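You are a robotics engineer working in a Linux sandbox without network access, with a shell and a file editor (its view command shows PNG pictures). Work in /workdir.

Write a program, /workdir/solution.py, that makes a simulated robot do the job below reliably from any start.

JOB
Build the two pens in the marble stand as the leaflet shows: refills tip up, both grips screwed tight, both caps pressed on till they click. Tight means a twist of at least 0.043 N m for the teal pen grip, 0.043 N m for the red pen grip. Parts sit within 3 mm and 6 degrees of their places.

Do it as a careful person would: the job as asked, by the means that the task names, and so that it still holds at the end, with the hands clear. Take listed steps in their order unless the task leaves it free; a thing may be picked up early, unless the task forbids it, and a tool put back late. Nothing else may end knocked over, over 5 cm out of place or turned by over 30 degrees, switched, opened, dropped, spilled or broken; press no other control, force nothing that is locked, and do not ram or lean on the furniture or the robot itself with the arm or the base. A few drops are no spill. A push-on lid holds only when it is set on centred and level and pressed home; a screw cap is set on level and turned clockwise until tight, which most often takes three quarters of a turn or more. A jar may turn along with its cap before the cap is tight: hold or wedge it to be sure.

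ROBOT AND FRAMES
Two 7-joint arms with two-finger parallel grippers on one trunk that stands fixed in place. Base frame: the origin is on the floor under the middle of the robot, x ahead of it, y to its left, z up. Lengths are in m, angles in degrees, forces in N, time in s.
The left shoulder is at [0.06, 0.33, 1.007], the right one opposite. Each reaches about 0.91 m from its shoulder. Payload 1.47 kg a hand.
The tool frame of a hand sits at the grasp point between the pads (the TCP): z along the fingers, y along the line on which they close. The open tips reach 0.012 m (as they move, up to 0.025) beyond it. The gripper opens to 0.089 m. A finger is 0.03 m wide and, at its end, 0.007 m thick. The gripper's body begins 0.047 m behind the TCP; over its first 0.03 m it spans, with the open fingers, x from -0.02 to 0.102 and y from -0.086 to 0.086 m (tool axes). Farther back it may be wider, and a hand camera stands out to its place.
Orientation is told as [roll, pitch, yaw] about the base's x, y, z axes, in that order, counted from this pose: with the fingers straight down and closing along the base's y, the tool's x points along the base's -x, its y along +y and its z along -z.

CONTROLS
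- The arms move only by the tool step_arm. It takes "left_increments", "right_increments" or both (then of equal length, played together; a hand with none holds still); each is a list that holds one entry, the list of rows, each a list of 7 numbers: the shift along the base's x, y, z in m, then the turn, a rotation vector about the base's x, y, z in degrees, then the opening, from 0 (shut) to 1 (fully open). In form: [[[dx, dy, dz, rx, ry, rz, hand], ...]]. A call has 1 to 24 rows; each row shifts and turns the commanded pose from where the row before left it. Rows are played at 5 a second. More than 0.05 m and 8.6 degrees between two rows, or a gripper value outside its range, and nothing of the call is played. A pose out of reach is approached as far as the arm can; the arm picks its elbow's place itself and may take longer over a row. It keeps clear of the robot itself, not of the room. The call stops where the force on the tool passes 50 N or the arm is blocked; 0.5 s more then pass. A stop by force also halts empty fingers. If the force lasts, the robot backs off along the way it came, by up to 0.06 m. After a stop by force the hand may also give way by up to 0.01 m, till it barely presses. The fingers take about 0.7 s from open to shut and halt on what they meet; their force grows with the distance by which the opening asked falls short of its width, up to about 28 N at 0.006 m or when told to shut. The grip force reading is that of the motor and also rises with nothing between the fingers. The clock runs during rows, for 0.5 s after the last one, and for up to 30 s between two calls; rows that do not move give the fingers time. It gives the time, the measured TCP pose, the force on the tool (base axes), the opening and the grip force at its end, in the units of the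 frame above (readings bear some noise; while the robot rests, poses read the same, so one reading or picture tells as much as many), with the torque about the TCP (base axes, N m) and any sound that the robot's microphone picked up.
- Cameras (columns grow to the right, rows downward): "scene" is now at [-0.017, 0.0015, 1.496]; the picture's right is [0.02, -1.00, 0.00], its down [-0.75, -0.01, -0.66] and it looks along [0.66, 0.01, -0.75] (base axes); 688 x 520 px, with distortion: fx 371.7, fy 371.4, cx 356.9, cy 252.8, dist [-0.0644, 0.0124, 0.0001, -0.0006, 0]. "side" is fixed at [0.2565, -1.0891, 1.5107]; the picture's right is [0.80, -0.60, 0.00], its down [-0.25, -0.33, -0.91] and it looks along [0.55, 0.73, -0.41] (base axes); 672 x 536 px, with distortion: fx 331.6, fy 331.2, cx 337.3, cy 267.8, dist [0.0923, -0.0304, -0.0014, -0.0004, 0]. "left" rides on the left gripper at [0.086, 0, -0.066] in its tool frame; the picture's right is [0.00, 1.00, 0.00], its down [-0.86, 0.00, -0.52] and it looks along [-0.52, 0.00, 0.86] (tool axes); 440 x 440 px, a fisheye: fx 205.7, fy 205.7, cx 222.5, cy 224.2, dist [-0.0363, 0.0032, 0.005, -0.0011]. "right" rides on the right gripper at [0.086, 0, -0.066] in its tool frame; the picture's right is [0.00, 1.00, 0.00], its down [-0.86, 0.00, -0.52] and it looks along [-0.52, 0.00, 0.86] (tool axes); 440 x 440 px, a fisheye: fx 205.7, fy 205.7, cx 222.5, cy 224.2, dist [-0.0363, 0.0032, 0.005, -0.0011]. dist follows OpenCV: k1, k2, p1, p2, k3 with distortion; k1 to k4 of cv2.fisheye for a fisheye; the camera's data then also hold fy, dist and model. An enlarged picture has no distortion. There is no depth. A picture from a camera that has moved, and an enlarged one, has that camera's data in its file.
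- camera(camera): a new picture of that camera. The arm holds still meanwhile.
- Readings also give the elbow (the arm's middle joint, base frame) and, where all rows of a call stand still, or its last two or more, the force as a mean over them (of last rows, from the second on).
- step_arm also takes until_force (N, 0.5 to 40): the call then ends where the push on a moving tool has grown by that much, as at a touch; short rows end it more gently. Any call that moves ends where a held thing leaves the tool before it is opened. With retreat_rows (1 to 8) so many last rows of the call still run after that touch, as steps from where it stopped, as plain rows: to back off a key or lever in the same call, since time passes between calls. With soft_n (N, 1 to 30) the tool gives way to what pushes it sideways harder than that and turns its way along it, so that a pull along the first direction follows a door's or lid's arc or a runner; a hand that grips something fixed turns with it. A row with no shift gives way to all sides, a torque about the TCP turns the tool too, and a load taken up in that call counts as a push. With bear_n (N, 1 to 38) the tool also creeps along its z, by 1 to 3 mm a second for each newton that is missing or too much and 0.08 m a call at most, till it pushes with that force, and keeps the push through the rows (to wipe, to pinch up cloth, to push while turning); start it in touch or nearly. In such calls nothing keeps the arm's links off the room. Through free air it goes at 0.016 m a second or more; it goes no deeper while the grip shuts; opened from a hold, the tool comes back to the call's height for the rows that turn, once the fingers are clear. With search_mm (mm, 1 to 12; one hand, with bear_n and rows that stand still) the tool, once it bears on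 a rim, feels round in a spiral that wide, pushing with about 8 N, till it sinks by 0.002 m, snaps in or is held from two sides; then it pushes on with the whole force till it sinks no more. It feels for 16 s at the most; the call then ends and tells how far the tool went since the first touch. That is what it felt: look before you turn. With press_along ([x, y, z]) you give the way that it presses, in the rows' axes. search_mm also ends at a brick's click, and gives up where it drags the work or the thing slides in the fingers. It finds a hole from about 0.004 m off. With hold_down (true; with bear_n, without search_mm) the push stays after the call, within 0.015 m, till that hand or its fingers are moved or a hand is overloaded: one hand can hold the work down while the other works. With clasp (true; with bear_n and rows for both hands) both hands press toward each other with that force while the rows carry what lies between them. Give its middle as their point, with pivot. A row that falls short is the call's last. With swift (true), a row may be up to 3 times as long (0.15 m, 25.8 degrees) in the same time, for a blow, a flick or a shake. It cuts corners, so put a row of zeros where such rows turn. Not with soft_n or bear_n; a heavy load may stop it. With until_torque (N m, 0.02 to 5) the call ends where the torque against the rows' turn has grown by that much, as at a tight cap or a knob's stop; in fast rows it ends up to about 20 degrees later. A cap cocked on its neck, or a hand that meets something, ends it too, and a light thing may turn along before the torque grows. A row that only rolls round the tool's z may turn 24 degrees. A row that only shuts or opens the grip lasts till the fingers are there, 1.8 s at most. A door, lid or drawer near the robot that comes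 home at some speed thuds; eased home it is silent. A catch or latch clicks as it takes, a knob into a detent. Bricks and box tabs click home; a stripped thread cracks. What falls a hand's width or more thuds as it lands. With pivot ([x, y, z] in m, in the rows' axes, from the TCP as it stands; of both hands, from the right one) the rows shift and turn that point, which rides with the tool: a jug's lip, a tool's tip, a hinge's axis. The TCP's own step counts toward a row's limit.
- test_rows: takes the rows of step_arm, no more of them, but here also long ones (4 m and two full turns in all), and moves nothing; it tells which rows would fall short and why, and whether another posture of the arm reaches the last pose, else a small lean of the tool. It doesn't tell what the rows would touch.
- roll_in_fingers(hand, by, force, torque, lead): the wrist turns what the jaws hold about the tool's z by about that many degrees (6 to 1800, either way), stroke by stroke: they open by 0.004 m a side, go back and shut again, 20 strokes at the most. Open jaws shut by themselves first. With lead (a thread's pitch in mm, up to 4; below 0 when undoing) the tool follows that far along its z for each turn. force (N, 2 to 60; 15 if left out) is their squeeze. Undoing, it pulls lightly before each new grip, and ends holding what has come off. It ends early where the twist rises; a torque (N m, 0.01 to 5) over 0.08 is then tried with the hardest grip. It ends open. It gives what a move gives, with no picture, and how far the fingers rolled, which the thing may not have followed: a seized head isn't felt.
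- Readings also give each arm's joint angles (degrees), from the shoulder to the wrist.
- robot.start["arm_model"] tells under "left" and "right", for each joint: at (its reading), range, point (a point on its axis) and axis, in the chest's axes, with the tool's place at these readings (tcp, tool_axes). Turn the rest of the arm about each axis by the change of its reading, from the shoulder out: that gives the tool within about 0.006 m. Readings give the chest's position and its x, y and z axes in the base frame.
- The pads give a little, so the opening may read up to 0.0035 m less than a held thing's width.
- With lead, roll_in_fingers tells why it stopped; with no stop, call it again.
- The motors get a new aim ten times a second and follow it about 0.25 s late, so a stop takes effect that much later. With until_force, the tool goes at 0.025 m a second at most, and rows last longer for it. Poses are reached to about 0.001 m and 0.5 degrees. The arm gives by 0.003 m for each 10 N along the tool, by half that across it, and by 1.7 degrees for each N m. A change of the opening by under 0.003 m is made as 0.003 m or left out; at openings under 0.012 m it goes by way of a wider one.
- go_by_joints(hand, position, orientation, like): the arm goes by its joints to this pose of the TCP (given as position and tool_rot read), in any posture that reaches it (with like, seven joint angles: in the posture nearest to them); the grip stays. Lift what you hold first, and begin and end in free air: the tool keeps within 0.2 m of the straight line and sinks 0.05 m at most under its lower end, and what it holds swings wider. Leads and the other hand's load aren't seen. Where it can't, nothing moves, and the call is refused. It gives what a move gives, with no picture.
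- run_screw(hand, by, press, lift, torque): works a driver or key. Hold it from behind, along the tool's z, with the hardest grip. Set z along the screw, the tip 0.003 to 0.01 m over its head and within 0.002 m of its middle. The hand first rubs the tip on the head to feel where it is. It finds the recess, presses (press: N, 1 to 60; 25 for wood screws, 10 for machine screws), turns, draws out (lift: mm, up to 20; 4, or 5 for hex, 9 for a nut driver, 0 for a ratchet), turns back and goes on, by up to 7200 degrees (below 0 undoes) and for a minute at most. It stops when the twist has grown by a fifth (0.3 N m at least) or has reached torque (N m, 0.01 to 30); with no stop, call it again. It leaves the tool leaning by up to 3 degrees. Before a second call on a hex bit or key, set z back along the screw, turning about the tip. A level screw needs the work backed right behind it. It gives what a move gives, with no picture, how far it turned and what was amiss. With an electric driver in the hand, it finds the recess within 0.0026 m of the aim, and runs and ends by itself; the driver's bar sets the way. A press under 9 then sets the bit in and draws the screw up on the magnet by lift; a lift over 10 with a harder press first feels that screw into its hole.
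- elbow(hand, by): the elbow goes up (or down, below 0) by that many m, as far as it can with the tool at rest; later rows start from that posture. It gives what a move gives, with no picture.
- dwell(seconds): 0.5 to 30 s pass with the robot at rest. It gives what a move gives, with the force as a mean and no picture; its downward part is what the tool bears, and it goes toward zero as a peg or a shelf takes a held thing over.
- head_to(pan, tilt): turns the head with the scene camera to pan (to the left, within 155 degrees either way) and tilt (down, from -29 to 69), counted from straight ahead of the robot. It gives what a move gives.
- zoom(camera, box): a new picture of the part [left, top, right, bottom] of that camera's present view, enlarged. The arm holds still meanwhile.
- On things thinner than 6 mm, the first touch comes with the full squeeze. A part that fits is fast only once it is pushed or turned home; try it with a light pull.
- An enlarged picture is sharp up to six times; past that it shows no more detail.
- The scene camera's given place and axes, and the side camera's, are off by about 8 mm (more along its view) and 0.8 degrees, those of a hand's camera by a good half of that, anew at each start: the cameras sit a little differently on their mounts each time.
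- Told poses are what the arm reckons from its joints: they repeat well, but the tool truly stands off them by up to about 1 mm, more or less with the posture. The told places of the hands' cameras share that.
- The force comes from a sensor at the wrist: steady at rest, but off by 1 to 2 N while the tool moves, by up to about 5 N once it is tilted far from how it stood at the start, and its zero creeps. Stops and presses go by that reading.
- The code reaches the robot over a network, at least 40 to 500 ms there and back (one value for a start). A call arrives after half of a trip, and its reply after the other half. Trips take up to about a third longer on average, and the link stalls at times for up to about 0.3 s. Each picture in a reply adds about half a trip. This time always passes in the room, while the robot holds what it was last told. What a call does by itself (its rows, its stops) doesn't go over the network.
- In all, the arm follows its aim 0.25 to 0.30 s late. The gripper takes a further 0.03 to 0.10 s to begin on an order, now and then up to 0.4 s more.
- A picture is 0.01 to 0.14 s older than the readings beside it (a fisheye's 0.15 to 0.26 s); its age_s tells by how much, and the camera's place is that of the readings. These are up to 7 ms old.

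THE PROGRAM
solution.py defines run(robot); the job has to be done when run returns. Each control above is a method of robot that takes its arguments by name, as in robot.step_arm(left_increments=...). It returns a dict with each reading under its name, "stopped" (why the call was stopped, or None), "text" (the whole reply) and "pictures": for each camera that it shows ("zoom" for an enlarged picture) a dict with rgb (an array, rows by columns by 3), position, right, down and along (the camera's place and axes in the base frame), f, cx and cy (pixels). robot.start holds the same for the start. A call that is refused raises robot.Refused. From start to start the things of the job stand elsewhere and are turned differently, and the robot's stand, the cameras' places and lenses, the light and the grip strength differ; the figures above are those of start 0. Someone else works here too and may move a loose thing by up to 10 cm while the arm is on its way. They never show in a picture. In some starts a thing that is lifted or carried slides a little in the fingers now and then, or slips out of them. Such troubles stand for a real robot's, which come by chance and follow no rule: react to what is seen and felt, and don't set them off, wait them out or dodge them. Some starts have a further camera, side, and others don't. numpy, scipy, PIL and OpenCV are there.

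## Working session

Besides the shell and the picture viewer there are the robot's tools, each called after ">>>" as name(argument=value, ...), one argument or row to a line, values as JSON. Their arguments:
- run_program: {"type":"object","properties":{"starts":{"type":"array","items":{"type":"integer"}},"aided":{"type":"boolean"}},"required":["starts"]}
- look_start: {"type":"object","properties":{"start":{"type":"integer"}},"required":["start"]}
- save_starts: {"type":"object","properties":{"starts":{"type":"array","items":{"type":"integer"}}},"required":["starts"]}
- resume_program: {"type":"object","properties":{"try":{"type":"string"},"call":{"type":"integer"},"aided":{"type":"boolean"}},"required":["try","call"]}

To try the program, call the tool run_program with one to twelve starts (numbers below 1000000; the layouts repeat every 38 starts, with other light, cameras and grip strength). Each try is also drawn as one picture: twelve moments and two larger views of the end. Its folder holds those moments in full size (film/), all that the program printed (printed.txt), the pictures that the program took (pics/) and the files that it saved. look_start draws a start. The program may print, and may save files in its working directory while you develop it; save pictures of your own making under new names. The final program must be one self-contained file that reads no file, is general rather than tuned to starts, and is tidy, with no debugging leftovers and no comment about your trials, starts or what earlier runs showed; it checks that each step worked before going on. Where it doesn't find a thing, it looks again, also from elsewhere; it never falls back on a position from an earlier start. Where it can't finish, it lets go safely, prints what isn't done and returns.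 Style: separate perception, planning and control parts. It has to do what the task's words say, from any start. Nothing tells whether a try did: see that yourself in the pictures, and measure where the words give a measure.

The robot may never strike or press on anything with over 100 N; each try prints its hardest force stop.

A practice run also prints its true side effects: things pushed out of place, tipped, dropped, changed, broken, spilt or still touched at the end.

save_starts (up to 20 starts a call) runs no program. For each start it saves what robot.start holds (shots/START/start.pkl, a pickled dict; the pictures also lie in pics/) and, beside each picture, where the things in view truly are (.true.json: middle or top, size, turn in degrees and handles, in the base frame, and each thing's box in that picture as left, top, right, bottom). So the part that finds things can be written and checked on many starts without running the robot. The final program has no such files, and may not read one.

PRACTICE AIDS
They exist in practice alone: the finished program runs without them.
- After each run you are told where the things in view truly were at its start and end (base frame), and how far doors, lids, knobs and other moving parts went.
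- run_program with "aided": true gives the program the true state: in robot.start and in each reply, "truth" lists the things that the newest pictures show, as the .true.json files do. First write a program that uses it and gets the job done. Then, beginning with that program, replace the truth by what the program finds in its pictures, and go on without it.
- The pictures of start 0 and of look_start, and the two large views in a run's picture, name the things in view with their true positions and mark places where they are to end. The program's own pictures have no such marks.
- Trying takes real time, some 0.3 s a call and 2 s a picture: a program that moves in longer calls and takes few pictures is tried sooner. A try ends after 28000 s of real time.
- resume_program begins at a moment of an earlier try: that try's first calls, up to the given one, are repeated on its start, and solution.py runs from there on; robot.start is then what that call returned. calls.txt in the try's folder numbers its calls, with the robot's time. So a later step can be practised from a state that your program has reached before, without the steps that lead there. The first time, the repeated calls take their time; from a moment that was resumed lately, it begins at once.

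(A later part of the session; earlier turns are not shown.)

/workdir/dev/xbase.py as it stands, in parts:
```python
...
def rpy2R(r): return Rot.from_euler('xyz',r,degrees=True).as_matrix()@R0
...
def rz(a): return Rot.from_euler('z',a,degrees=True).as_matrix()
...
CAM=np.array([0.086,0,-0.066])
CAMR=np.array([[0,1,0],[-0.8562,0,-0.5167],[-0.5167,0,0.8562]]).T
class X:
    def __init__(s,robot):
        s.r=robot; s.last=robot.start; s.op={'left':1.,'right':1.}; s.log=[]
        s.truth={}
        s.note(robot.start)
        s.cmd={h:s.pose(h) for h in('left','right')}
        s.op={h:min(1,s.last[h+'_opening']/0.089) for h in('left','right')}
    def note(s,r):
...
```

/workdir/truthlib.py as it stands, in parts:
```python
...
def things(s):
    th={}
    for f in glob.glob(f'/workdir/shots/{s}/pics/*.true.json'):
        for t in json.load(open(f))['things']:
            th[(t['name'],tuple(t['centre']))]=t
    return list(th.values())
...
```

```bash
cd /workdir && head -n 24 runs/006_start30/printed.txt; cat > dev/a2.py <<'EOF'
import sys; sys.path.insert(0,'/workdir/dev')
from xbase import *
L=pickle.load(open('/workdir/runs/006_start30/log.pkl','rb'))
for e in L:
    h='left'
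    pic=e['pic']; im=pic['rgb'].astype(float)
    s=(im[...,1]+im[...,2])/2-im[...,0]
    s=cv2.GaussianBlur(s,(0,0),1)
    thr=(np.percentile(s,97)+np.median(s))*0.5
    cs,_=cv2.findContours((s>thr).astype(np.uint8),cv2.RETR_EXTERNAL,cv2.CHAIN_APPROX_NONE)
    c=max(cs,key=cv2.contourArea)[:,0].astype(float)
    Rc=np.array([pic['right'],pic['down'],pic['along']]).T
    p=np.array(e['read'][h+'_position']); R=rpy2R(e['read'][h+'_tool_rot'])
    out=[]
    for C,Rr in ((pic['position'],Rc),(p+R@CAM,R@CAMR)):
        d=np.c_[(c[:,0]-pic['cx'])/pic['f'],(c[:,1]-pic['cy'])/pic['f'],np.ones(len(c))]@Rr.T
        P=(C+d*((0.78-C[2])/d[:,2])[:,None])[:,:2]-[.62,.08]
        a=np.linalg.lstsq(np.c_[2*P,np.ones(len(P))],(P**2).sum(1),rcond=None)[0]
        out.append((np.r_[a[:2],np.sqrt(a[2]+a[0]**2+a[1]**2)]*1000).round(2))
    print(e['name'],*out,((R.T@(pic['position']-p)-CAM)*1000).round(2),Rot.from_matrix(CAMR.T@R.T@Rc).as_rotvec(degrees=True).round(2),pic['age_s'])
EOF
python3 dev/a2.py
```

```text
[-0.3 -0.4 -0.9] [0.1 0.  0.1]
[-0.3 -0.  -0.6] [ 0.  -0.1  0.1]
size 0.03 1
[ 2.8 -3.  14.4] [-0.   0.6 -0.3] [ 0.  -0.   0.2] | [-0.  -0.  -0.3] [ 0.  -0.1  0.1]
[-0.4 -9.3 -6.1] [ 0.5  0.2 -1. ] [ 0.1 -0.1  0.2] | [ 0.4  0.1 -0.9] [ 0.  -0.1  0.1]
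[  8.7  20.4 -14.3] [-0.3  0.3 -0.5] [ 0.1 -0.1  0.2] | [-0.4 -0.2 -0.4] [ 0.  -0.1  0.1]
[-24.6 -14.7   6.4] [-0.1 -0.1  0.2] [ 0.  -0.1  0.1] | [ 0.1  0.  -0.8] [ 0.  -0.1  0.1]
[ 0.3  5.4 -7.5] [-0.2  0.  -1. ] [ 0.  -0.1  0.1] | [-0.5  0.1 -0.7] [ 0.  -0.1  0.1]
[ 1.8 -7.2  2.1] [-0.2  0.3 -1. ] [ 0.  -0.1  0.1] | [-0.5  0.4 -1.1] [ 0.  -0.1  0.1]
size 0.003 1
[ 1.1  2.8 -0.3] [-0.3  0.6 -0.6] [ 0.  -0.1  0.1] | [-0.3  0.4 -0.5] [ 0.  -0.1  0.1]
[ 2.6 -1.3  0.7] [-0.2 -0.4 -0.1] [ 0.  -0.1  0.1] | [-0.2 -0.2 -0.2] [ 0.  -0.1  0.1]
[ 2.3  0.2 -1.9] [-0.1  0.3 -0.4] [ 0.1 -0.1  0.2] | [-0.2  0.2 -0.4] [ 0.  -0.1  0.1]
[-2.6 -1.3  0.6] [-0.3 -0.4 -0.5] [ 0.  -0.1  0.1] | [-0.1 -0.4 -0.5] [ 0.  -0.1  0.1]
[-2.9 -0.6 -0.5] [-0.3  0.2 -0.2] [ 0.1 -0.1  0.2] | [-0.1  0.1  0. ] [ 0.  -0.1  0.1]
[2.4 0.9 1.6] [-0.5 -0.1 -0.6] [ 0.  -0.1  0.1] | [-0.6 -0.  -0.7] [ 0.  -0.1  0.1]
size 0.003 4
[-1.9 -0.4  2.3] [-0.1  0.1 -0.6] [ 0.  -0.1  0.1] | [ 0.   0.1 -0.6] [ 0.  -0.1  0.1]
[ 1.8 -1.5  1.8] [-0.4  0.1 -0.4] [ 0.  -0.1  0.1] | [-0.4  0.2 -0.4] [ 0.  -0.1  0.1]
[2.6 1.5 0.5] [-0.5 -0.2 -0.1] [ 0.  -0.1  0.1] | [-0.5 -0.1 -0.3] [ 0.  -0.1  0.1]
[-0.4  1.8  2.4] [-0.2 -0.3 -0.6] [ 0.  -0.1  0.1] | [-0.1 -0.4 -0.5] [ 0.  -0.1  0.1]
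[2.4 1.7 0.5] [ 0.  -0.5  0.1] [ 0.  -0.1  0.1] | [ 0.  -0.7  0.1] [ 0.  -0.1  0.1]
[-2.6 -0.   1.4] [-0.   0.2 -0.1] [ 0.  -0.1  0.1] | [-0.   0.2 -0.3] [ 0.  -0.1  0.1]
size 0.0015 1
a [ 3.27  2.29 14.95] [ 2.94  2.22 14.93] [ 0.45 -0.14 -0.14] [0.03 0.03 0.03] 0.182
a [ 3.18  2.06 14.93] [ 3.03  2.1  14.93] [0.33 0.17 0.22] [-0.08 -0.05 -0.02] 0.206
s0.03 [ 3.08  1.95 14.96] [ 3.05  2.26 14.94] [0.34 0.37 0.  ] [-0.07 -0.02 -0.  ] 0.197
s0.03 [ 2.93  1.94 14.99] [ 3.05  2.24 14.94] [ 0.49  0.47 -0.26] [-0.09 -0.04 -0.02] 0.205
s0.03 [ 3.25  1.68 14.99] [ 3.27  2.08 14.97] [0.34 0.47 0.  ] [-0.08 -0.02  0.01] 0.21
s0.03 [ 3.23  2.22 14.95] [ 3.22  2.49 14.94] [0.29 0.37 0.09] [-0.09 -0.03  0.  ] 0.205
s0.03 [ 3.12  1.79 15.  ] [ 2.91  2.5  14.96] [ 0.61  0.77 -0.07] [-0.08 -0.02 -0.01] 0.182
s0.03 [ 3.26  2.28 14.97] [ 2.96  2.53 14.92] [ 0.75  0.37 -0.11] [-0.07 -0.03  0.  ] 0.21
s0.001 [ 3.13  2.22 14.96] [ 3.14  2.35 14.93] [ 0.39  0.17 -0.08] [-0.08 -0.01 -0.  ] 0.189
s0.001 [ 3.08  2.32 14.97] [ 3.19  2.51 14.95] [ 0.26  0.27 -0.05] [-0.08 -0.02 -0.01] 0.19
s0.001 [ 3.5   2.11 14.94] [ 2.96  2.42 14.91] [0.87 0.37 0.08] [-0.06 -0.01 -0.01] 0.205
s0.001 [ 3.14  2.21 14.94] [ 3.28  2.53 14.91] [ 0.31  0.37 -0.14] [-0.09 -0.01  0.  ] 0.196
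s0.001 [ 3.14  2.23 14.95] [ 3.27  2.42 14.92] [ 0.31  0.27 -0.14] [-0.09 -0.03 -0.01] 0.194
s0.001 [ 3.2   2.18 14.98] [ 2.89  2.44 14.94] [ 0.7   0.37 -0.02] [-0.07 -0.03 -0.01] 0.189
s0.0004 [ 3.56  2.13 14.94] [ 3.02  2.3  14.92] [0.77 0.27 0.25] [-0.07 -0.03 -0.  ] 0.206
s0.0004 [ 3.55  2.14 14.94] [ 3.02  2.31 14.92] [0.77 0.27 0.25] [-0.07 -0.03 -0.  ] 0.194
s0.0004 [ 3.55  2.13 14.94] [ 3.01  2.3  14.92] [0.77 0.27 0.25] [-0.07 -0.03 -0.  ] 0.192
s0.0004 [ 3.24  2.24 14.97] [ 3.01  2.51 14.95] [0.46 0.37 0.19] [-0.08 -0.03  0.  ] 0.2
s0.0004 [ 3.15  1.9  14.99] [ 3.16  2.35 14.96] [ 0.39  0.57 -0.09] [-0.08 -0.04 -0.01] 0.184
s0.0004 [ 3.42  2.05 14.96] [ 3.05  2.36 14.94] [0.6  0.37 0.15] [-0.06 -0.02 -0.01] 0.182
d [ 3.17  2.08 14.97] [ 3.11  2.24 14.93] [ 0.58  0.17 -0.21] [-0.08 -0.   -0.01] 0.19
d [ 3.18  2.21 14.98] [ 2.94  2.61 14.95] [0.56 0.47 0.02] [-0.07 -0.02  0.  ] 0.187
d [ 3.11  2.19 14.99] [ 2.89  2.48 14.96] [0.56 0.37 0.02] [-0.08 -0.02  0.02] 0.201
d [ 3.29  2.31 14.95] [ 3.31  2.37 14.9 ] [ 0.49  0.17 -0.26] [-0.08 -0.03 -0.01] 0.202
d [ 3.13  2.13 14.95] [ 3.3   2.45 14.91] [ 0.41  0.37 -0.31] [-0.1  -0.02 -0.01] 0.19
d [ 3.25  2.03 14.95] [ 3.37  2.52 14.93] [ 0.25  0.57 -0.05] [-0.1  -0.03  0.  ] 0.2
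d [ 3.04  2.31 14.95] [ 2.91  2.47 14.92] [ 0.53  0.06 -0.12] [-0.07  0.05  0.05] 0.188
d [ 3.36  2.09 14.97] [ 3.05  2.35 14.94] [0.65 0.16 0.06] [-0.08  0.05  0.06] 0.189
d [ 3.31  2.12 14.97] [ 3.07  2.61 14.93] [ 0.61  0.57 -0.07] [-0.07 -0.03 -0.  ] 0.2
d [ 3.55  1.99 14.97] [ 3.07  2.4  14.95] [0.69 0.47 0.2 ] [-0.07 -0.02  0.01] 0.21
```

```bash
cd /workdir
cat > dev/a3.py <<'EOF'
import sys; sys.path.insert(0,'/workdir/dev')
from xbase import *
CAL={'left':([3.8,-1.6,-10.3],[0,0.28,0.5]),'right':([3.7,-1.2,-9.5],[0.2,-0.4,0.55])}
def cam(e):
    pic=e['pic']; Rc=np.array([pic['right'],pic['down'],pic['along']]).T
    t,r=CAL[e['h']]
    return pic['position']+Rc@CAMR.T@np.array(t)/1000, Rc@Rot.from_rotvec(r,degrees=True).as_matrix()
def rect(e,o,u,v,n,res,grid=5):
    C,R=cam(e); pic=e['pic']
    g=(np.arange(n)-n/2)*res
    P=np.array(o)+g[None,:,None]*u-g[:,None,None]*v
    q=(P-C)@R
    im=cv2.remap(pic['rgb'],(q[...,0]/q[...,2]*pic['f']+pic['cx']).astype('f4'),(q[...,1]/q[...,2]*pic['f']+pic['cy']).astype('f4'),cv2.INTER_CUBIC)
    im=(255*(im/255.)**0.7).astype('u1')
    k=grid/1000/res
    for i in range(-20,21):
        a=int(round(n/2+i*k))
        if 0<=a<n:
            im[a,::4]=(255,255,0) if i else (0,255,0); im[::4,a]=(255,255,0) if i else (0,255,0)
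    return im
def side(e,o,n,res):
    C,R=cam(e); d=np.array(o)-C; u=np.cross(d,[0,0,1]); u/=np.linalg.norm(u)
    return rect(e,o,u,np.array([0,0,1.]),n,res)
if __name__=='__main__':
    L=pickle.load(open('/workdir/runs/004_start12/log.pkl','rb')); L=[e for e in L if e['box']]
    M=pickle.load(open('/workdir/runs/005_start12/log.pkl','rb'))
    ex,ey,ez=np.eye(3)
    ims=[rect(L[2],[.416,.007,.748],ex,ey,440,0.00007),side(L[3],[.558,.233,.835],440,0.0001),side(L[4],[.503,.239,.86],440,0.0001),
     side(L[5],[.448,.245,.78],440,0.0001),rect(L[6],[.558,.233,.842],ex,ey,440,0.00007),rect(L[8],[.532,.09,.7485],rz(-57)@ey,rz(-57)@ex,440,0.00014),
     rect(M[-2],[.5006,.1015,.9502+.06],ex,ez,440,0.0005,20),rect(M[-1],[.5009,.0992,.9496+.06],ex,ez,440,0.0005,20),rect(M[0],[.62,.08,.78],ex,ey,440,0.00008)]
    cv2.imwrite('/workdir/pics/m.png',np.vstack([np.hstack(ims[i:i+3]) for i in (0,3,6)])[...,::-1])
EOF
python3 dev/a3.py
```

```text
(no output)
```

View /workdir/pics/m.png

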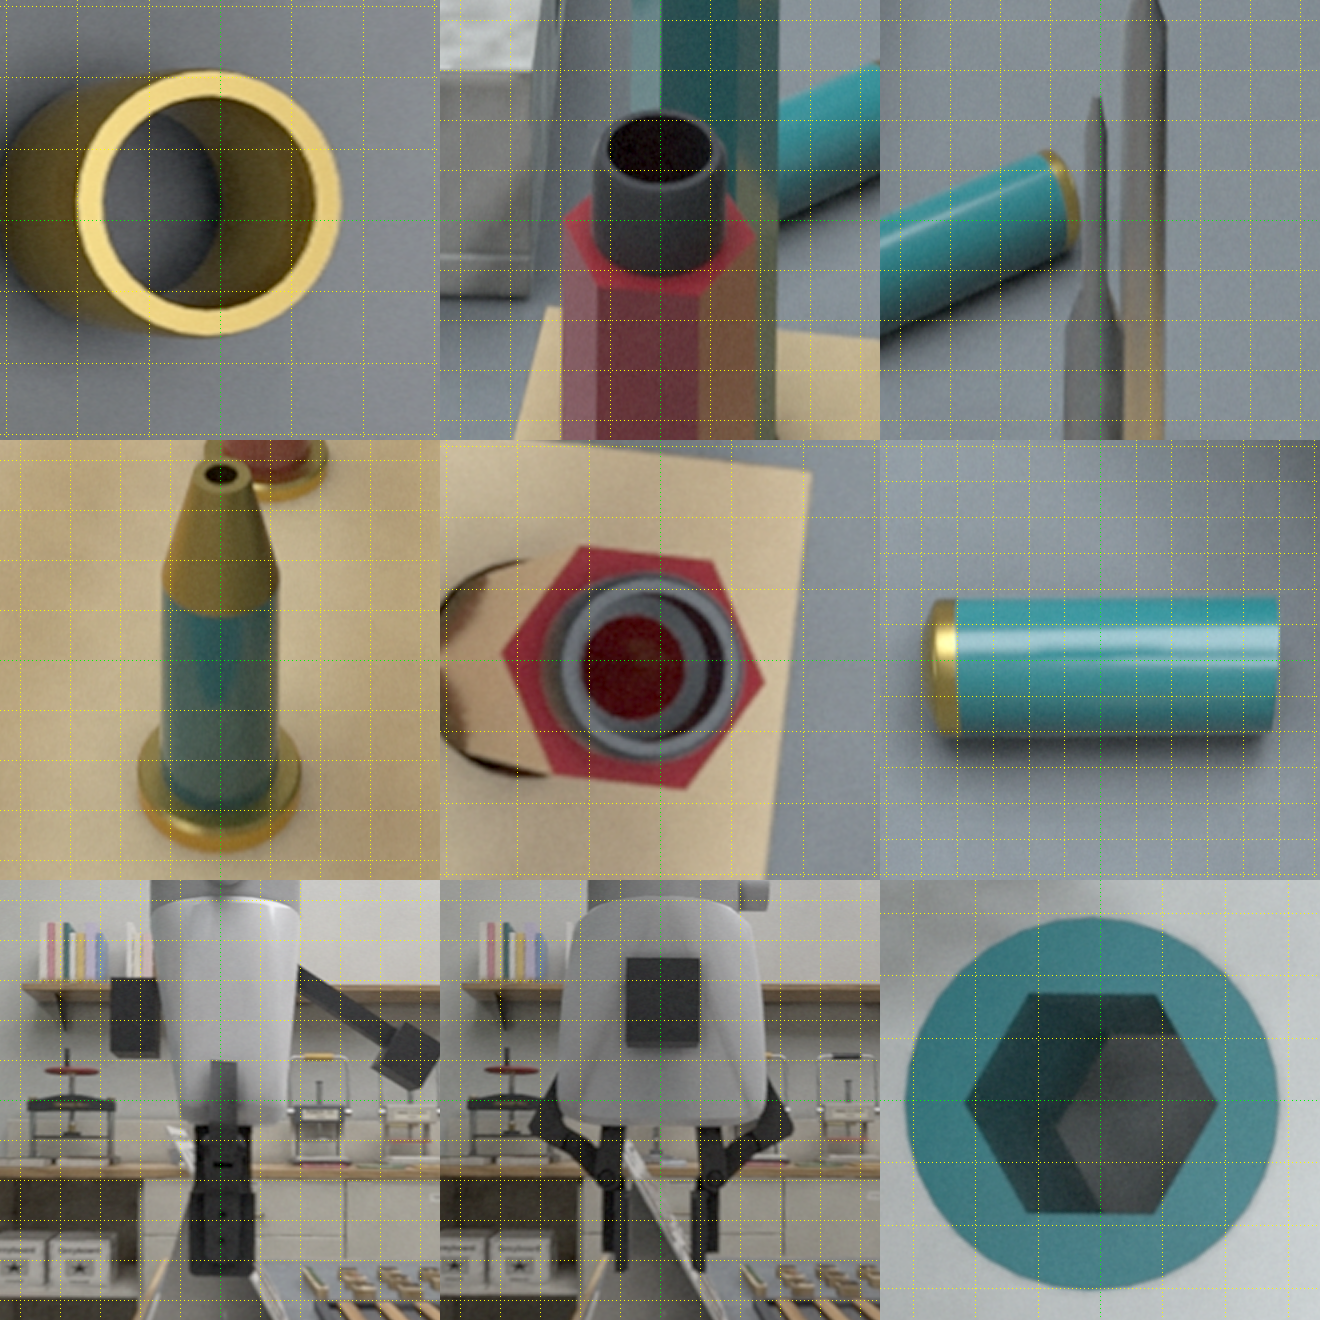

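```bash
mkdir -p /workdir/src && cd /workdir
cat > src/00_head.py <<'EOF'
"""Builds two rollerball pens in the marble stand, following the leaflet.

Barrels, rings, refills, grips and caps are found with the hand cameras, which calibrate
themselves on the stand's sockets. The file runs from geometry through perception, planning
and control to the job itself. Lengths are in m and angles in degrees.
"""
import itertools
from dataclasses import dataclass, field, replace

import cv2
import numpy as np
from scipy.optimize import least_squares
from scipy.spatial.transform import Rotation

EOF
cat > src/10_geometry.py <<'EOF'

# ======================================================================================
# Geometry
# ======================================================================================

EX, EY, UP = np.eye(3)
SIDES = ('left', 'right')
COLOURS = ('teal', 'red')


class Trouble(Exception):
    """A step did not work out."""


def unit(v):
    v = np.asarray(v, float)
    return v / np.maximum(np.linalg.norm(v, axis=-1, keepdims=True), 1e-12)


def turn(vector):
    """The rotation matrix (or matrices) of a rotation vector in degrees."""
    return Rotation.from_rotvec(np.asarray(vector, float), degrees=True).as_matrix()


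def turn_vector(matrix):
    return Rotation.from_matrix(matrix).as_rotvec(degrees=True)


def wrap(angle, period=360.0):
    return (angle + period / 2) % period - period / 2


def heading(v):
    return float(np.degrees(np.arctan2(v[1], v[0])))


def level(angle):
    """The level unit vector with this heading."""
    return np.array([np.cos(np.radians(angle)), np.sin(np.radians(angle)), 0.0])


def angle_between(a, b):
    return float(np.degrees(np.arccos(np.clip(unit(a) @ unit(b), -1, 1))))


def swing(a, b):
    """The smallest rotation that takes direction a to direction b."""
    return turn(unit(np.cross(a, b)) * angle_between(a, b))


def apart(a, b):
    """The level distance between two points."""
    return float(np.hypot(a[0] - b[0], a[1] - b[1]))


@dataclass(frozen=True)
class Pose:
    p: np.ndarray
    R: np.ndarray = field(default_factory=lambda: np.eye(3))

    def __matmul__(self, other):
        return Pose(self.p + self.R @ other.p, self.R @ other.R)

    def __call__(self, points):
        return np.asarray(points, float) @ self.R.T + self.p

    @property
    def inverse(self):
        return Pose(-self.R.T @ self.p, self.R.T)

    @property
    def axis(self):
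        return self.R[:, 2]

    @property
    def yaw(self):
        return heading(self.R[:, 0])

    def at(self, height):
        """The point so far along the z axis."""
        return self.p + height * self.axis

    def shifted(self, shift):
        return Pose(self.p + shift, self.R)

    def turned(self, rotation, about):
        return Pose(about + rotation @ (self.p - about), rotation @ self.R)

    def toward(self, other, share):
        rotation = turn(share * turn_vector(other.R @ self.R.T))
        return Pose(self.p + share * (other.p - self.p), rotation @ self.R)

    def gap(self, other):
        """Distance and angle to another pose."""
        return (float(np.linalg.norm(other.p - self.p)),
                float(np.linalg.norm(turn_vector(other.R @ self.R.T))))


def upright(point, yaw=0.0):
    return Pose(np.array(point, float), turn(UP * yaw))


def tool_axes(azimuth, tilt):
    """Tool axes with the fingers leaning from straight down toward a heading, the camera on
    the upper side and the closing line level."""
    return turn(UP * azimuth) @ turn(-EY * tilt) @ np.diag([1.0, -1.0, -1.0])


TOLD_ZERO = np.diag([-1.0, 1.0, -1.0])


def axes_from_told(angles):
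    return Rotation.from_euler('xyz', angles, degrees=True).as_matrix() @ TOLD_ZERO


def told_from_axes(axes):
    return Rotation.from_matrix(axes @ TOLD_ZERO.T).as_euler('xyz', degrees=True).tolist()

EOF
cat > src/20_shapes.py <<'EOF'

# ======================================================================================
# Shapes of the parts and of the gripper
# ======================================================================================

@dataclass(frozen=True)
class Band:
    """A slice of a part along its axis: a cone or tube, round or hexagonal."""
    z0: float
    z1: float
    r0: float
    r1: float
    bore: float = 0.0
    hexagonal: bool = False

    def contains(self, points):
        x, y, z = np.moveaxis(points, -1, 0)
        radius = np.hypot(x, y)
        outward = np.maximum(abs(y), 0.5 * abs(y) + 0.866 * abs(x)) if self.hexagonal else radius
        limit = self.r0 + (self.r1 - self.r0) * (z - self.z0) / (self.z1 - self.z0)
        return (z > self.z0) & (z < self.z1) & (outward < limit - 1e-4) & (radius >= self.bore)


@dataclass(frozen=True)
class Shape:
    """A part in its own frame: origin at the foot, z along the axis, hexagon corners on x."""
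    bands: tuple
    circles: tuple = ()     # (radius, height) of round edges that show in a picture
    flanks: tuple = ()      # bands whose outline shows in a picture
    lines: tuple = ()       # (start, end) of straight edges that show in a picture

    @property
    def length(self):
        return max(band.z1 for band in self.bands)

    @property
    def radius(self):
        return max(max(b.r0, b.r1) * (1.155 if b.hexagonal else 1) for b in self.bands)

    def contains(self, points):
        return np.any([band.contains(points) for band in self.bands], axis=0)

    def edges(self, eye, spacing=0.0006):
        """Points and tangents of the edges, as seen from an eye in the part's frame."""
        points, tangents = [], []
        for radius, height in self.circles:
            a = np.linspace(0, 2 * np.pi, max(24, int(2 * np.pi * radius / spacing)), False)
            points.append(np.c_[radius * np.cos(a), radius * np.sin(a), np.full(len(a), height)])
            tangents.append(np.c_[-np.sin(a), np.cos(a), 0 * a])
        lines = list(self.lines)
        for band in self.flanks:
            slope = (band.r1 - band.r0) / (band.z1 - band.z0)
            cosine = (band.r0 + slope * (eye[2] - band.z0)) / max(np.hypot(*eye[:2]), 1e-9)
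            if abs(cosine) < 1:
                for sign in (-1, 1):
                    out = level(heading(eye) + sign * np.degrees(np.arccos(cosine)))
                    lines.append((band.r0 * out + band.z0 * UP, band.r1 * out + band.z1 * UP))
        for start, end in lines:
            start, end = np.array(start), np.array(end)
            seen_length = np.linalg.norm(np.cross(end - start, unit(eye - (start + end) / 2)))
            count = int(np.clip(seen_length / spacing, 3, 40))
            points.append(start + np.outer((np.arange(count) + 0.5) / count, end - start))
            tangents.append(np.tile(unit(end - start), (count, 1)))
        return np.vstack(points), np.vstack(tangents)

    def skin(self, spacing=0.004):
        """Points spread over the outside."""
        points = []
        for band in self.bands:
            for share in np.linspace(0, 1, 2 + int((band.z1 - band.z0) / spacing)):
                radius = (band.r0 + share * (band.r1 - band.r0)) * (1.155 if band.hexagonal else 1)
                height = band.z0 + share * (band.z1 - band.z0)
                points += [radius * level(a) + height * UP for a in range(0, 360, 60)]
        return np.array(points)


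def hexagon(apothem, height):
    corners = [apothem / 0.866 * level(60 * k) + height * UP for k in range(7)]
    return tuple(zip(corners[:-1], corners[1:]))


def rectangle(half_x, half_y, height):
    corners = [np.array([sx * half_x, sy * half_y, height])
               for sx, sy in ((1, 1), (-1, 1), (-1, -1), (1, -1), (1, 1))]
    return tuple(zip(corners[:-1], corners[1:]))


SHOULDER = 0.088            # height of a barrel's shoulder, on which the ring rests
HEX_BODY = Band(0, SHOULDER, 0.0085, 0.0085, hexagonal=True)
NECK = Band(SHOULDER, 0.096, 0.0067, 0.0067, 0.0053)
BARREL = Shape((HEX_BODY, NECK), ((0.0052, 0.096),), (),
               hexagon(0.0085, SHOULDER) + hexagon(0.0085, 0)
               + tuple((a, a + SHOULDER * UP) for a, _ in hexagon(0.0085, 0)))
BARREL_TOP = Shape(BARREL.bands, ((0.0052, 0.096),), (), hexagon(0.0085, SHOULDER))

RING = Shape((Band(0, 0.008, 0.0093, 0.0093, 0.0075),), ((0.0093, 0.008), (0.0074, 0.008)))

REFILL_BANDS = (Band(0, 0.103, 0.003, 0.003), Band(0.103, 0.107, 0.003, 0.0012),
                Band(0.107, 0.123, 0.0012, 0.0012), Band(0.123, 0.126, 0.0012, 0.0005))
REFILL = Shape(REFILL_BANDS, ((0.003, 0.0),), REFILL_BANDS)

GRIP_BANDS = (Band(0, 0.007, 0.005, 0.005), Band(0.007, 0.0085, 0.0081, 0.0081),
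              Band(0.0085, 0.028, 0.0058, 0.0058), Band(0.028, 0.038, 0.0058, 0.003))
GRIP = Shape(GRIP_BANDS, ((0.0081, 0.008), (0.0058, 0.028), (0.003, 0.038), (0.0016, 0.038)),
             GRIP_BANDS[2:])

CAP_BANDS = (Band(0, 0.046, 0.0085, 0.0085), Band(0.046, 0.048, 0.0085, 0.006))
CAP = Shape(CAP_BANDS, ((0.0085, 0.0), (0.0085, 0.0435)), CAP_BANDS[:1])

SOCKET = Shape((Band(-0.001, 0, 0.015, 0.015, 0.015),), ((0.015, 0.0),), (), hexagon(0.0088, 0))

FULL_OPENING = 0.089
CAMERA_MOUNT = Pose(np.array([0.086, 0, -0.066]),
                    np.array([[0, 1, 0], [-0.8562, 0, -0.5167], [-0.5167, 0, 0.8562]]).T)


def tip_reach(opening):
    """How far the finger tips stand beyond the TCP; the linkage swings them as they open."""
    return np.sqrt(0.055 ** 2 - (opening / 2 - 0.009) ** 2) - 0.030


def gripper_boxes(opening):
    """The hand as boxes (low corner, high corner) in the tool frame, mirrored in y."""
    pad, tip = opening / 2, tip_reach(opening)
    knuckle = 0.062 + 0.27 * opening
    return np.array([
        [(-0.016, pad, tip - 0.010), (0.016, pad + 0.007, tip)],
        [(-0.016, pad, tip - 0.042), (0.016, pad + 0.013, tip - 0.010)],
        [(-0.014, pad + 0.002, -0.047), (0.014, pad + 0.022, tip - 0.042)],
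        [(-0.014, pad + 0.002, -0.050), (0.014, knuckle - 0.012, tip - 0.052)],
        [(-0.014, 0.030, -0.085), (0.014, knuckle, tip - 0.062)],
        [(-0.020, 0, -0.062), (0.030, 0.052, -0.047)],
        [(-0.026, 0, -0.085), (0.034, 0.052, -0.062)],
        [(-0.038, 0, -0.160), (0.038, 0.052, -0.085)],
        [(-0.056, 0, -0.127), (-0.030, 0.019, -0.083)],
        [(0.030, 0, -0.130), (0.080, 0.010, -0.070)],
        [(0.068, 0, -0.098), (0.110, 0.020, -0.058)],
        [(-0.050, 0, -0.300), (0.050, 0.050, -0.160)]])


def box_distance(points, boxes):
    """Distance of tool-frame points from the nearest of the mirrored boxes."""
    points = np.array(points, float)
    points[..., 1] = abs(points[..., 1])
    beyond = np.maximum(boxes[:, 0] - points[..., None, :], points[..., None, :] - boxes[:, 1])
    return np.linalg.norm(np.maximum(beyond, 0), axis=-1).min(axis=-1)

EOF
cat > src/30_vision.py <<'EOF'

# ======================================================================================
# Perception: pictures and the fitting of shapes to their edges
# ======================================================================================

def sample(image, pixels):
    """Bilinear samples of an image at pixels of any leading shape; zero outside."""
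    flat = np.asarray(pixels, np.float32).reshape(-1, 2)
    padded = np.zeros((-(-len(flat) // 1024) * 1024, 2), np.float32)
    padded[:len(flat)] = flat
    values = cv2.remap(image, padded.reshape(-1, 1024, 2), None, cv2.INTER_LINEAR)
    return values.reshape(len(padded), -1)[:len(flat)].reshape(*np.shape(pixels)[:-1], -1)


class View:
    """An undistorted picture from a hand camera, with the camera's and the tool's poses."""

    def __init__(self, picture, camera, tool, opening):
        self.rgb = picture['rgb'].astype(np.float32)
        self.f = picture['f']
        self.centre = np.array([picture['cx'], picture['cy']])
        self.camera, self.tool, self.opening = camera, tool, opening
        self._slopes = {}

    def project(self, points):
        local = (points - self.camera.p) @ self.camera.R
        return self.centre + self.f * local[..., :2] / np.maximum(local[..., 2:], 1e-3)

    def rays(self, pixels):
        plane = (np.asarray(pixels, float) - self.centre) / self.f
        return unit(np.concatenate([plane, np.ones_like(plane[..., :1])], -1) @ self.camera.R.T)

    def at_height(self, pixels, height):
        rays = self.rays(pixels)
        return self.camera.p + rays * (height - self.camera.p[2]) / rays[..., 2:]

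    def pixel_size(self, point):
        return float((point - self.camera.p) @ self.camera.axis / self.f)

    def slopes(self, blur):
        """Colour gradients along columns and rows, scaled so that a step reads as its height."""
        if blur not in self._slopes:
            smooth = cv2.GaussianBlur(np.sqrt(self.rgb + 4), (0, 0), blur)
            gain = 2.5 * np.hypot(blur, 1.0) / 8
            self._slopes[blur] = [gain * cv2.Sobel(smooth, cv2.CV_32F, *d) for d in ((1, 0), (0, 1))]
        return self._slopes[blur]

    def contrast(self, pixels, normals, blur):
        """Colour steps across and along the edges that have these normals."""
        gx, gy = (sample(slope, pixels) for slope in self.slopes(blur))
        nx, ny = normals[..., :1], normals[..., 1:]
        return (np.linalg.norm(gx * nx + gy * ny, axis=-1), np.linalg.norm(gy * nx - gx * ny, axis=-1))

    def normals(self, points, tangents):
        along = unit(self.project(points + 1e-4 * tangents) - self.project(points))
        return along[..., ::-1] * [1, -1]

    def shows(self, points, solids=()):
        """Which points lie in the picture, hidden neither by the hand nor by (shape, pose)s."""
        pixels = self.project(points)
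        seen = np.all((pixels > 3) & (pixels < np.array(self.rgb.shape[1::-1]) - 4), axis=-1)
        steps = np.r_[np.arange(0.0006, 0.02, 0.0006), np.arange(0.02, 0.13, 0.002)]
        rays = points[:, None] + steps[:, None] * unit(self.camera.p - points)[:, None]
        for shape, pose in solids:
            seen &= ~shape.contains(pose.inverse(rays)).any(axis=1)
        near = self.camera.p + np.arange(0.04, 0.17, 0.003)[:, None] * unit(points - self.camera.p)[:, None]
        before = np.linalg.norm(near - self.camera.p, axis=-1) < np.linalg.norm(
            points - self.camera.p, axis=-1)[:, None] + 0.001
        blocked = box_distance(self.tool.inverse(near), gripper_boxes(self.opening)[:7]) < 0.0008
        return seen & ~(blocked & before).any(axis=1)

    def colour_at(self, points):
        return np.median(sample(self.rgb, self.project(points)), axis=0)


@dataclass(frozen=True)
class Freedom:
    """A way in which a pose is uncertain: a shift along, or a turn about, a direction."""
    direction: np.ndarray
    span: float             # how far to search, to both sides; zero leaves it to the refinement
    sigma: float            # the expected error
    pivot: np.ndarray = None


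def shifts(span, sigma=None, directions=(EX, EY)):
    return [Freedom(d, span, sigma or max(span, 0.001)) for d in directions]


def leans(pivot, sigma, span=0.0):
    return [Freedom(d, span, sigma, pivot) for d in (EX, EY)]


def displace(points, freedoms, amounts):
    """Points moved by rows of amounts, one for each freedom: turns first, then shifts."""
    amounts = np.atleast_2d(amounts)
    moved = np.broadcast_to(points, (len(amounts),) + points.shape)
    for freedom, amount in zip(freedoms, amounts.T):
        if freedom.pivot is not None and amount.any():
            rotations = turn(np.outer(amount, freedom.direction))
            moved = freedom.pivot + (moved - freedom.pivot) @ rotations.transpose(0, 2, 1)
    for freedom, amount in zip(freedoms, amounts.T):
        if freedom.pivot is None:
            moved = moved + np.outer(amount, freedom.direction)[:, None]
    return moved


def displaced_pose(pose, freedoms, amounts):
    frame = displace(pose(np.vstack([np.zeros(3), np.eye(3)])), freedoms, amounts)[0]
    return Pose(frame[0], (frame[1:] - frame[0]).T)


@dataclass
class Fit:
    pose: Pose
    quality: float          # the share of the expected edges that were found
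    matches: list           # for each view: (view, points in the shape's frame, pixels, normals)


def visible_edges(view, shape, pose, solids):
    points, tangents = shape.edges(pose.inverse(view.camera.p))
    points, tangents = pose(points), tangents @ pose.R.T
    seen = view.shows(points, [(shape, pose), *solids])
    return points[seen], view.normals(points[seen], tangents[seen])


def search_pose(views, shape, guess, freedoms, solids):
    """The best pose on a grid over the freedoms' spans, and the grid's pitch in pixels."""
    edges = [visible_edges(view, shape, guess, solids) for view in views]
    if min(len(points) for points, _ in edges) < 12:
        return guess, 3.0
    edges = [(points[::1 + len(points) // 160], normals[::1 + len(points) // 160]) for points, normals in edges]
    points = edges[0][0]
    moves = [np.linalg.norm(views[0].project(displace(points, [f], [f.span])[0])
                            - views[0].project(points), axis=1).max() for f in freedoms]
    pitch = 2.0
    while np.prod([2 * np.ceil(move / pitch) + 1 for move in moves]) > 12000:
        pitch += 0.5
    axes = [np.linspace(-f.span, f.span, int(2 * np.ceil(move / pitch) + 1)) for f, move in zip(freedoms, moves)]
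    grid = np.array(list(itertools.product(*axes)))
    scores = np.zeros(len(grid))
    for view, (points, normals) in zip(views, edges):
        for first in range(0, len(grid), 2000):
            chunk = slice(first, first + 2000)
            across, along = view.contrast(view.project(displace(points, freedoms, grid[chunk])),
                                          normals, max(1.5, 0.5 * pitch))
            scores[chunk] += (np.maximum(across - 1.5 * along, 0) / (across + 1.0)).mean(axis=1)
    scores -= 0.01 * ((grid / [f.sigma for f in freedoms]) ** 2).sum(axis=1)
    return displaced_pose(guess, freedoms, grid[np.argmax(scores)]), pitch


def match_edges(view, points, normals, reach):
    """For each edge point the pixel of a clear step within reach, and whether there is one."""
    offsets = np.arange(-reach - 1, reach + 1.01, 0.5)
    pixels = view.project(points)
    across, along = view.contrast(pixels[:, None] + offsets[:, None] * normals[:, None], normals[:, None], 1.0)
    middle = across[:, 1:-1]
    peaks = (middle >= across[:, :-2]) & (middle > across[:, 2:]) & (middle > 1.5 * along[:, 1:-1]) & (middle > 0.45)
    merit = peaks * np.sqrt(middle) * np.exp(-0.5 * (offsets[1:-1] / reach) ** 2)
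    best, rows = merit.argmax(axis=1), np.arange(len(points))
    before, peak, after = (across[rows, best + k] for k in range(3))
    refined = offsets[best + 1] + 0.25 * (before - after) / np.minimum(before - 2 * peak + after, -1e-6)
    found = merit[rows, best] > 0
    return pixels + np.where(found, refined, 0)[:, None] * normals, found


def fit_shape(views, shape, guess, freedoms, solids=()):
    """Fits a shape's edges to the views: a grid search, then a robust refinement."""
    pose, pitch = search_pose(views, shape, guess, freedoms, solids)
    sigmas = np.array([f.sigma for f in freedoms])
    fit = Fit(pose, 0.0, [])
    for reach in (pitch + 3, pitch + 1, 2.5, 2.0):
        matches, expected = [], 0
        for view in views:
            points, normals = visible_edges(view, shape, pose, solids)
            expected += len(points)
            if len(points):
                pixels, found = match_edges(view, points, normals, reach)
                matches.append((view, points[found], pixels[found], normals[found]))
        if sum(len(match[1]) for match in matches) < 12:
            return Fit(pose, 0.0, [])
        shift = pose.p - guess.p
        here = [f if f.pivot is None else replace(f, pivot=pose(guess.inverse(f.pivot))) for f in freedoms]
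        so_far = np.array([f.direction @ (shift if f.pivot is None else turn_vector(pose.R @ guess.R.T))
                           for f in freedoms])

        def misses(x):
            return np.concatenate([((view.project(displace(points, here, x * sigmas)[0]) - pixels) * normals).sum(axis=1)
                                   for view, points, pixels, normals in matches])

        def residuals(x):
            miss = misses(x)
            return np.r_[miss / (1 + miss ** 2) ** 0.25, 3 * (x + so_far / sigmas)]

        x = least_squares(residuals, np.zeros(len(freedoms)), max_nfev=12).x
        local = [(view, pose.inverse(points), pixels, normals) for view, points, pixels, normals in matches]
        pose = displaced_pose(pose, here, x * sigmas)
        fit = Fit(pose, float((abs(misses(x)) < 1.5).sum() / max(expected, 40)), local)
    return fit


def calibrate_camera(fits):
    """Solves for the camera's offset on its mount from views of fixed things.

    fits holds one list of Fits for each thing, all made with the same, uncorrected mount.
    Gives the correction in the camera's frame, the things' places and the scatter in pixels."""
    def unpack(x):
        places = [np.r_[x[7 + 2 * k:9 + 2 * k], x[6]] * 0.001 + start for k, start in enumerate(starts)]
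        return Pose(x[:3] * 0.001, turn(x[3:6])), places

    def residuals(x):
        correction, places = unpack(x)
        rows = []
        for place, thing in zip(places, fits):
            for fit in thing:
                view, points, pixels, normals = fit.matches[0]
                local = (view.camera @ correction).inverse(Pose(place, fit.pose.R)(points))
                miss = ((view.centre + view.f * local[:, :2] / local[:, 2:] - pixels) * normals).sum(axis=1)
                common = normals @ np.linalg.lstsq(normals, miss, rcond=None)[0]
                rows.append((miss - common + 0.12 * common) / np.sqrt(len(miss)) / 0.15)
        return np.concatenate(rows + [x[:3] / 8, x[3:6] / 0.6])

    height = np.mean([fit.pose.p[2] for thing in fits for fit in thing])
    starts = [np.r_[np.mean([fit.pose.p[:2] for fit in thing], axis=0), height] for thing in fits]
    solution = least_squares(residuals, np.zeros(7 + 2 * len(fits)))
    return (*unpack(solution.x), float(np.sqrt(2 * solution.cost / sum(map(len, fits)))))

EOF
cat > dev/devlib.py <<'EOF'
import glob,pickle,sys
src=''.join(open(f).read() for f in sorted(glob.glob('/workdir/src/*.py')))
exec(compile(src,'all_src','exec'),globals())
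def overlay(view,fit,shape,solids=(),scale=1,gamma=0.7,text=None):
    im=(255*(view.rgb/255)**gamma).astype('u1')
    im=cv2.resize(im,None,fx=scale,fy=scale)
    pts,n=visible_edges(view,shape,fit.pose,solids)
    if len(pts):
        px,found=match_edges(view,pts,n,2.0)
        for u,f in zip((view.project(pts)+.5)*scale-.5,found): cv2.circle(im,(int(round(u[0])),int(round(u[1]))),0 if scale==1 else 1,(0,255,0) if f else (255,0,255),-1)
    cv2.putText(im,text or '%.2f'%fit.quality,(5,15),0,0.5,(255,255,0))
    return im
def sheet(ims,cols=3,out='/workdir/pics/m.png'):
    h=max(i.shape[0] for i in ims); w=max(i.shape[1] for i in ims)
    W=np.zeros((h*(-(-len(ims)//cols)),w*cols,3),'u1')
    for k,i in enumerate(ims): W[k//cols*h:k//cols*h+i.shape[0],k%cols*w:k%cols*w+i.shape[1]]=i
    cv2.imwrite(out,W[...,::-1])
def xview(e,corr=None):
    pic=e['pic']; h=e['h']
    tool=Pose(np.array(e['read'][h+'_position']),axes_from_told(e['read'][h+'_tool_rot']))
    U,_,V=np.linalg.svd(np.array([pic['right'],pic['down'],pic['along']]).T)
    cam=Pose(np.array(pic['position']),U@V).toward(tool@CAMERA_MOUNT,0.5)
    return View(pic,cam if corr is None else cam@corr,tool,e['read'][h+'_opening'])
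EOF
cat > dev/a4.py <<'EOF'
from devlib import *
import time
L=pickle.load(open('/workdir/runs/005_start12/log.pkl','rb'))
ims=[]
for h in SIDES:
    fits=[[],[]]
    for e in L:
        if not e['name'].startswith('cal '+h): continue
        k=int(e['name'][-1]); v=xview(e); g=upright([.62,.08 if k else -.01,.78]); t=time.time()
        ray=unit(g.p-v.camera.p)
        f=fit_shape([v],SOCKET,g,shifts(0.008)+[Freedom(ray,0.015,0.02),Freedom(UP,0,5,g.p)])
        print(h,k,(f.pose.p*1000).round(1),round(f.pose.yaw,1),round(f.quality,2),round(time.time()-t,2))
        if f.quality>0.7: fits[k].append(f)
        ims.append(overlay(v,f,SOCKET))
    for sub in (slice(None),slice(0,5),slice(4,9)):
        c,pl,sc=calibrate_camera([f[sub] for f in fits]); print((CAMERA_MOUNT.R@c.p*1000).round(2),turn_vector(c.R).round(2),np.round(pl,5).tolist(),sc)
sheet(ims[:9])
EOF
cd dev && python3 a4.py
```

```text
left 1 [620.8  78.2 768.6] 0.0 1.0 0.33
left 0 [621.6 -11.7 768.9] -0.0 1.0 0.25
left 1 [621.5  78.1 768.3] 0.1 1.0 0.21
left 0 [621.1 -12.  767.2] 0.0 1.0 0.19
left 1 [621.6  79.5 768. ] 0.1 1.0 0.25
left 0 [620. -10. 780.] 0.0 0.0 0.01
left 1 [620.1  78.3 768.4] 0.2 1.0 0.26
left 0 [619.8 -13.2 768.6] -0.0 1.0 0.29
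left 1 [626.8  76.1 770.7] 0.1 1.0 0.34
left 0 [626.8 -13.6 771.2] -0.2 0.8 0.14
left 1 [617.1  79.  768.3] -0.0 1.0 0.28
left 0 [617.6 -10.  768.6] 0.0 1.0 0.33
left 1 [620.3  79.1 767.9] 0.0 1.0 0.32
left 0 [620.4 -11.4 768.1] 0.1 1.0 0.3
left 1 [619.7  80.5 768.8] 0.2 1.0 0.31
left 0 [619.  -10.6 767.9] -0.0 1.0 0.32
left 1 [621.9  79.1 768.3] 0.1 1.0 0.37
left 0 [621.8 -11.7 768.1] 0.0 1.0 0.29
[  4.56  -0.78 -11.3 ] [-0.01  0.01  0.16] [[0.61975, -0.01059, 0.78046], [0.61998, 0.07975, 0.78046]] 2.6600212329552373
[  4.9   -0.67 -11.33] [-0.12 -0.05  0.08] [[0.6198, -0.01046, 0.78071], [0.61976, 0.07983, 0.78071]] 2.4550825680285477
[  4.38  -0.94 -11.61] [0.07 0.07 0.15] [[0.61985, -0.01058, 0.78057], [0.62009, 0.07968, 0.78057]] 2.7462446479419906
right 1 [621.   77.9 769.8] 0.3 1.0 0.23
right 0 [621.5 -12.1 770.6] 0.2 1.0 0.24
right 1 [621.2  77.4 769.1] 0.3 1.0 0.16
right 0 [621.5 -12.9 769.7] 0.2 1.0 0.18
right 1 [621.9  80.3 770.3] 0.4 1.0 0.26
right 0 [622.7 -10.1 770.7] 0.3 1.0 0.22
right 1 [620.  80. 780.] 0.0 0.0 0.01
right 0 [619.6 -13.  770.4] 0.1 1.0 0.22
right 1 [626.1  79.7 770.6] -0.0 0.97 0.2
right 0 [626.  -10.5 771.7] 0.2 1.0 0.25
right 1 [617.6  76.6 769.9] 0.3 1.0 0.24
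right 0 [618.4 -13.5 771.2] 0.3 1.0 0.25
right 1 [622.   79.6 769.6] 0.4 1.0 0.22
right 0 [622.9 -10.8 770.2] 0.2 1.0 0.21
right 1 [615.9  79.1 771. ] 0.2 0.85 0.18
right 0 [616.8 -11.2 770.3] 0.3 1.0 0.22
right 1 [622.   77.3 769.6] 0.5 1.0 0.23
right 0 [620.7 -10.7 770.4] 0.5 1.0 0.28
[ 3.8  -1.84 -9.73] [ 0.25 -0.29  0.35] [[0.61953, -0.00967, 0.78052], [0.61969, 0.08027, 0.78052]] 2.732691472959244
[ 4.08 -1.58 -9.05] [ 0.   -0.42  0.27] [[0.61934, -0.00977, 0.78026], [0.61926, 0.08029, 0.78026]] 2.194248173297836
[ 3.61 -2.02 -9.82] [ 0.34 -0.24  0.34] [[0.61957, -0.00957, 0.78039], [0.61977, 0.08023, 0.78039]] 3.026643454361548
```

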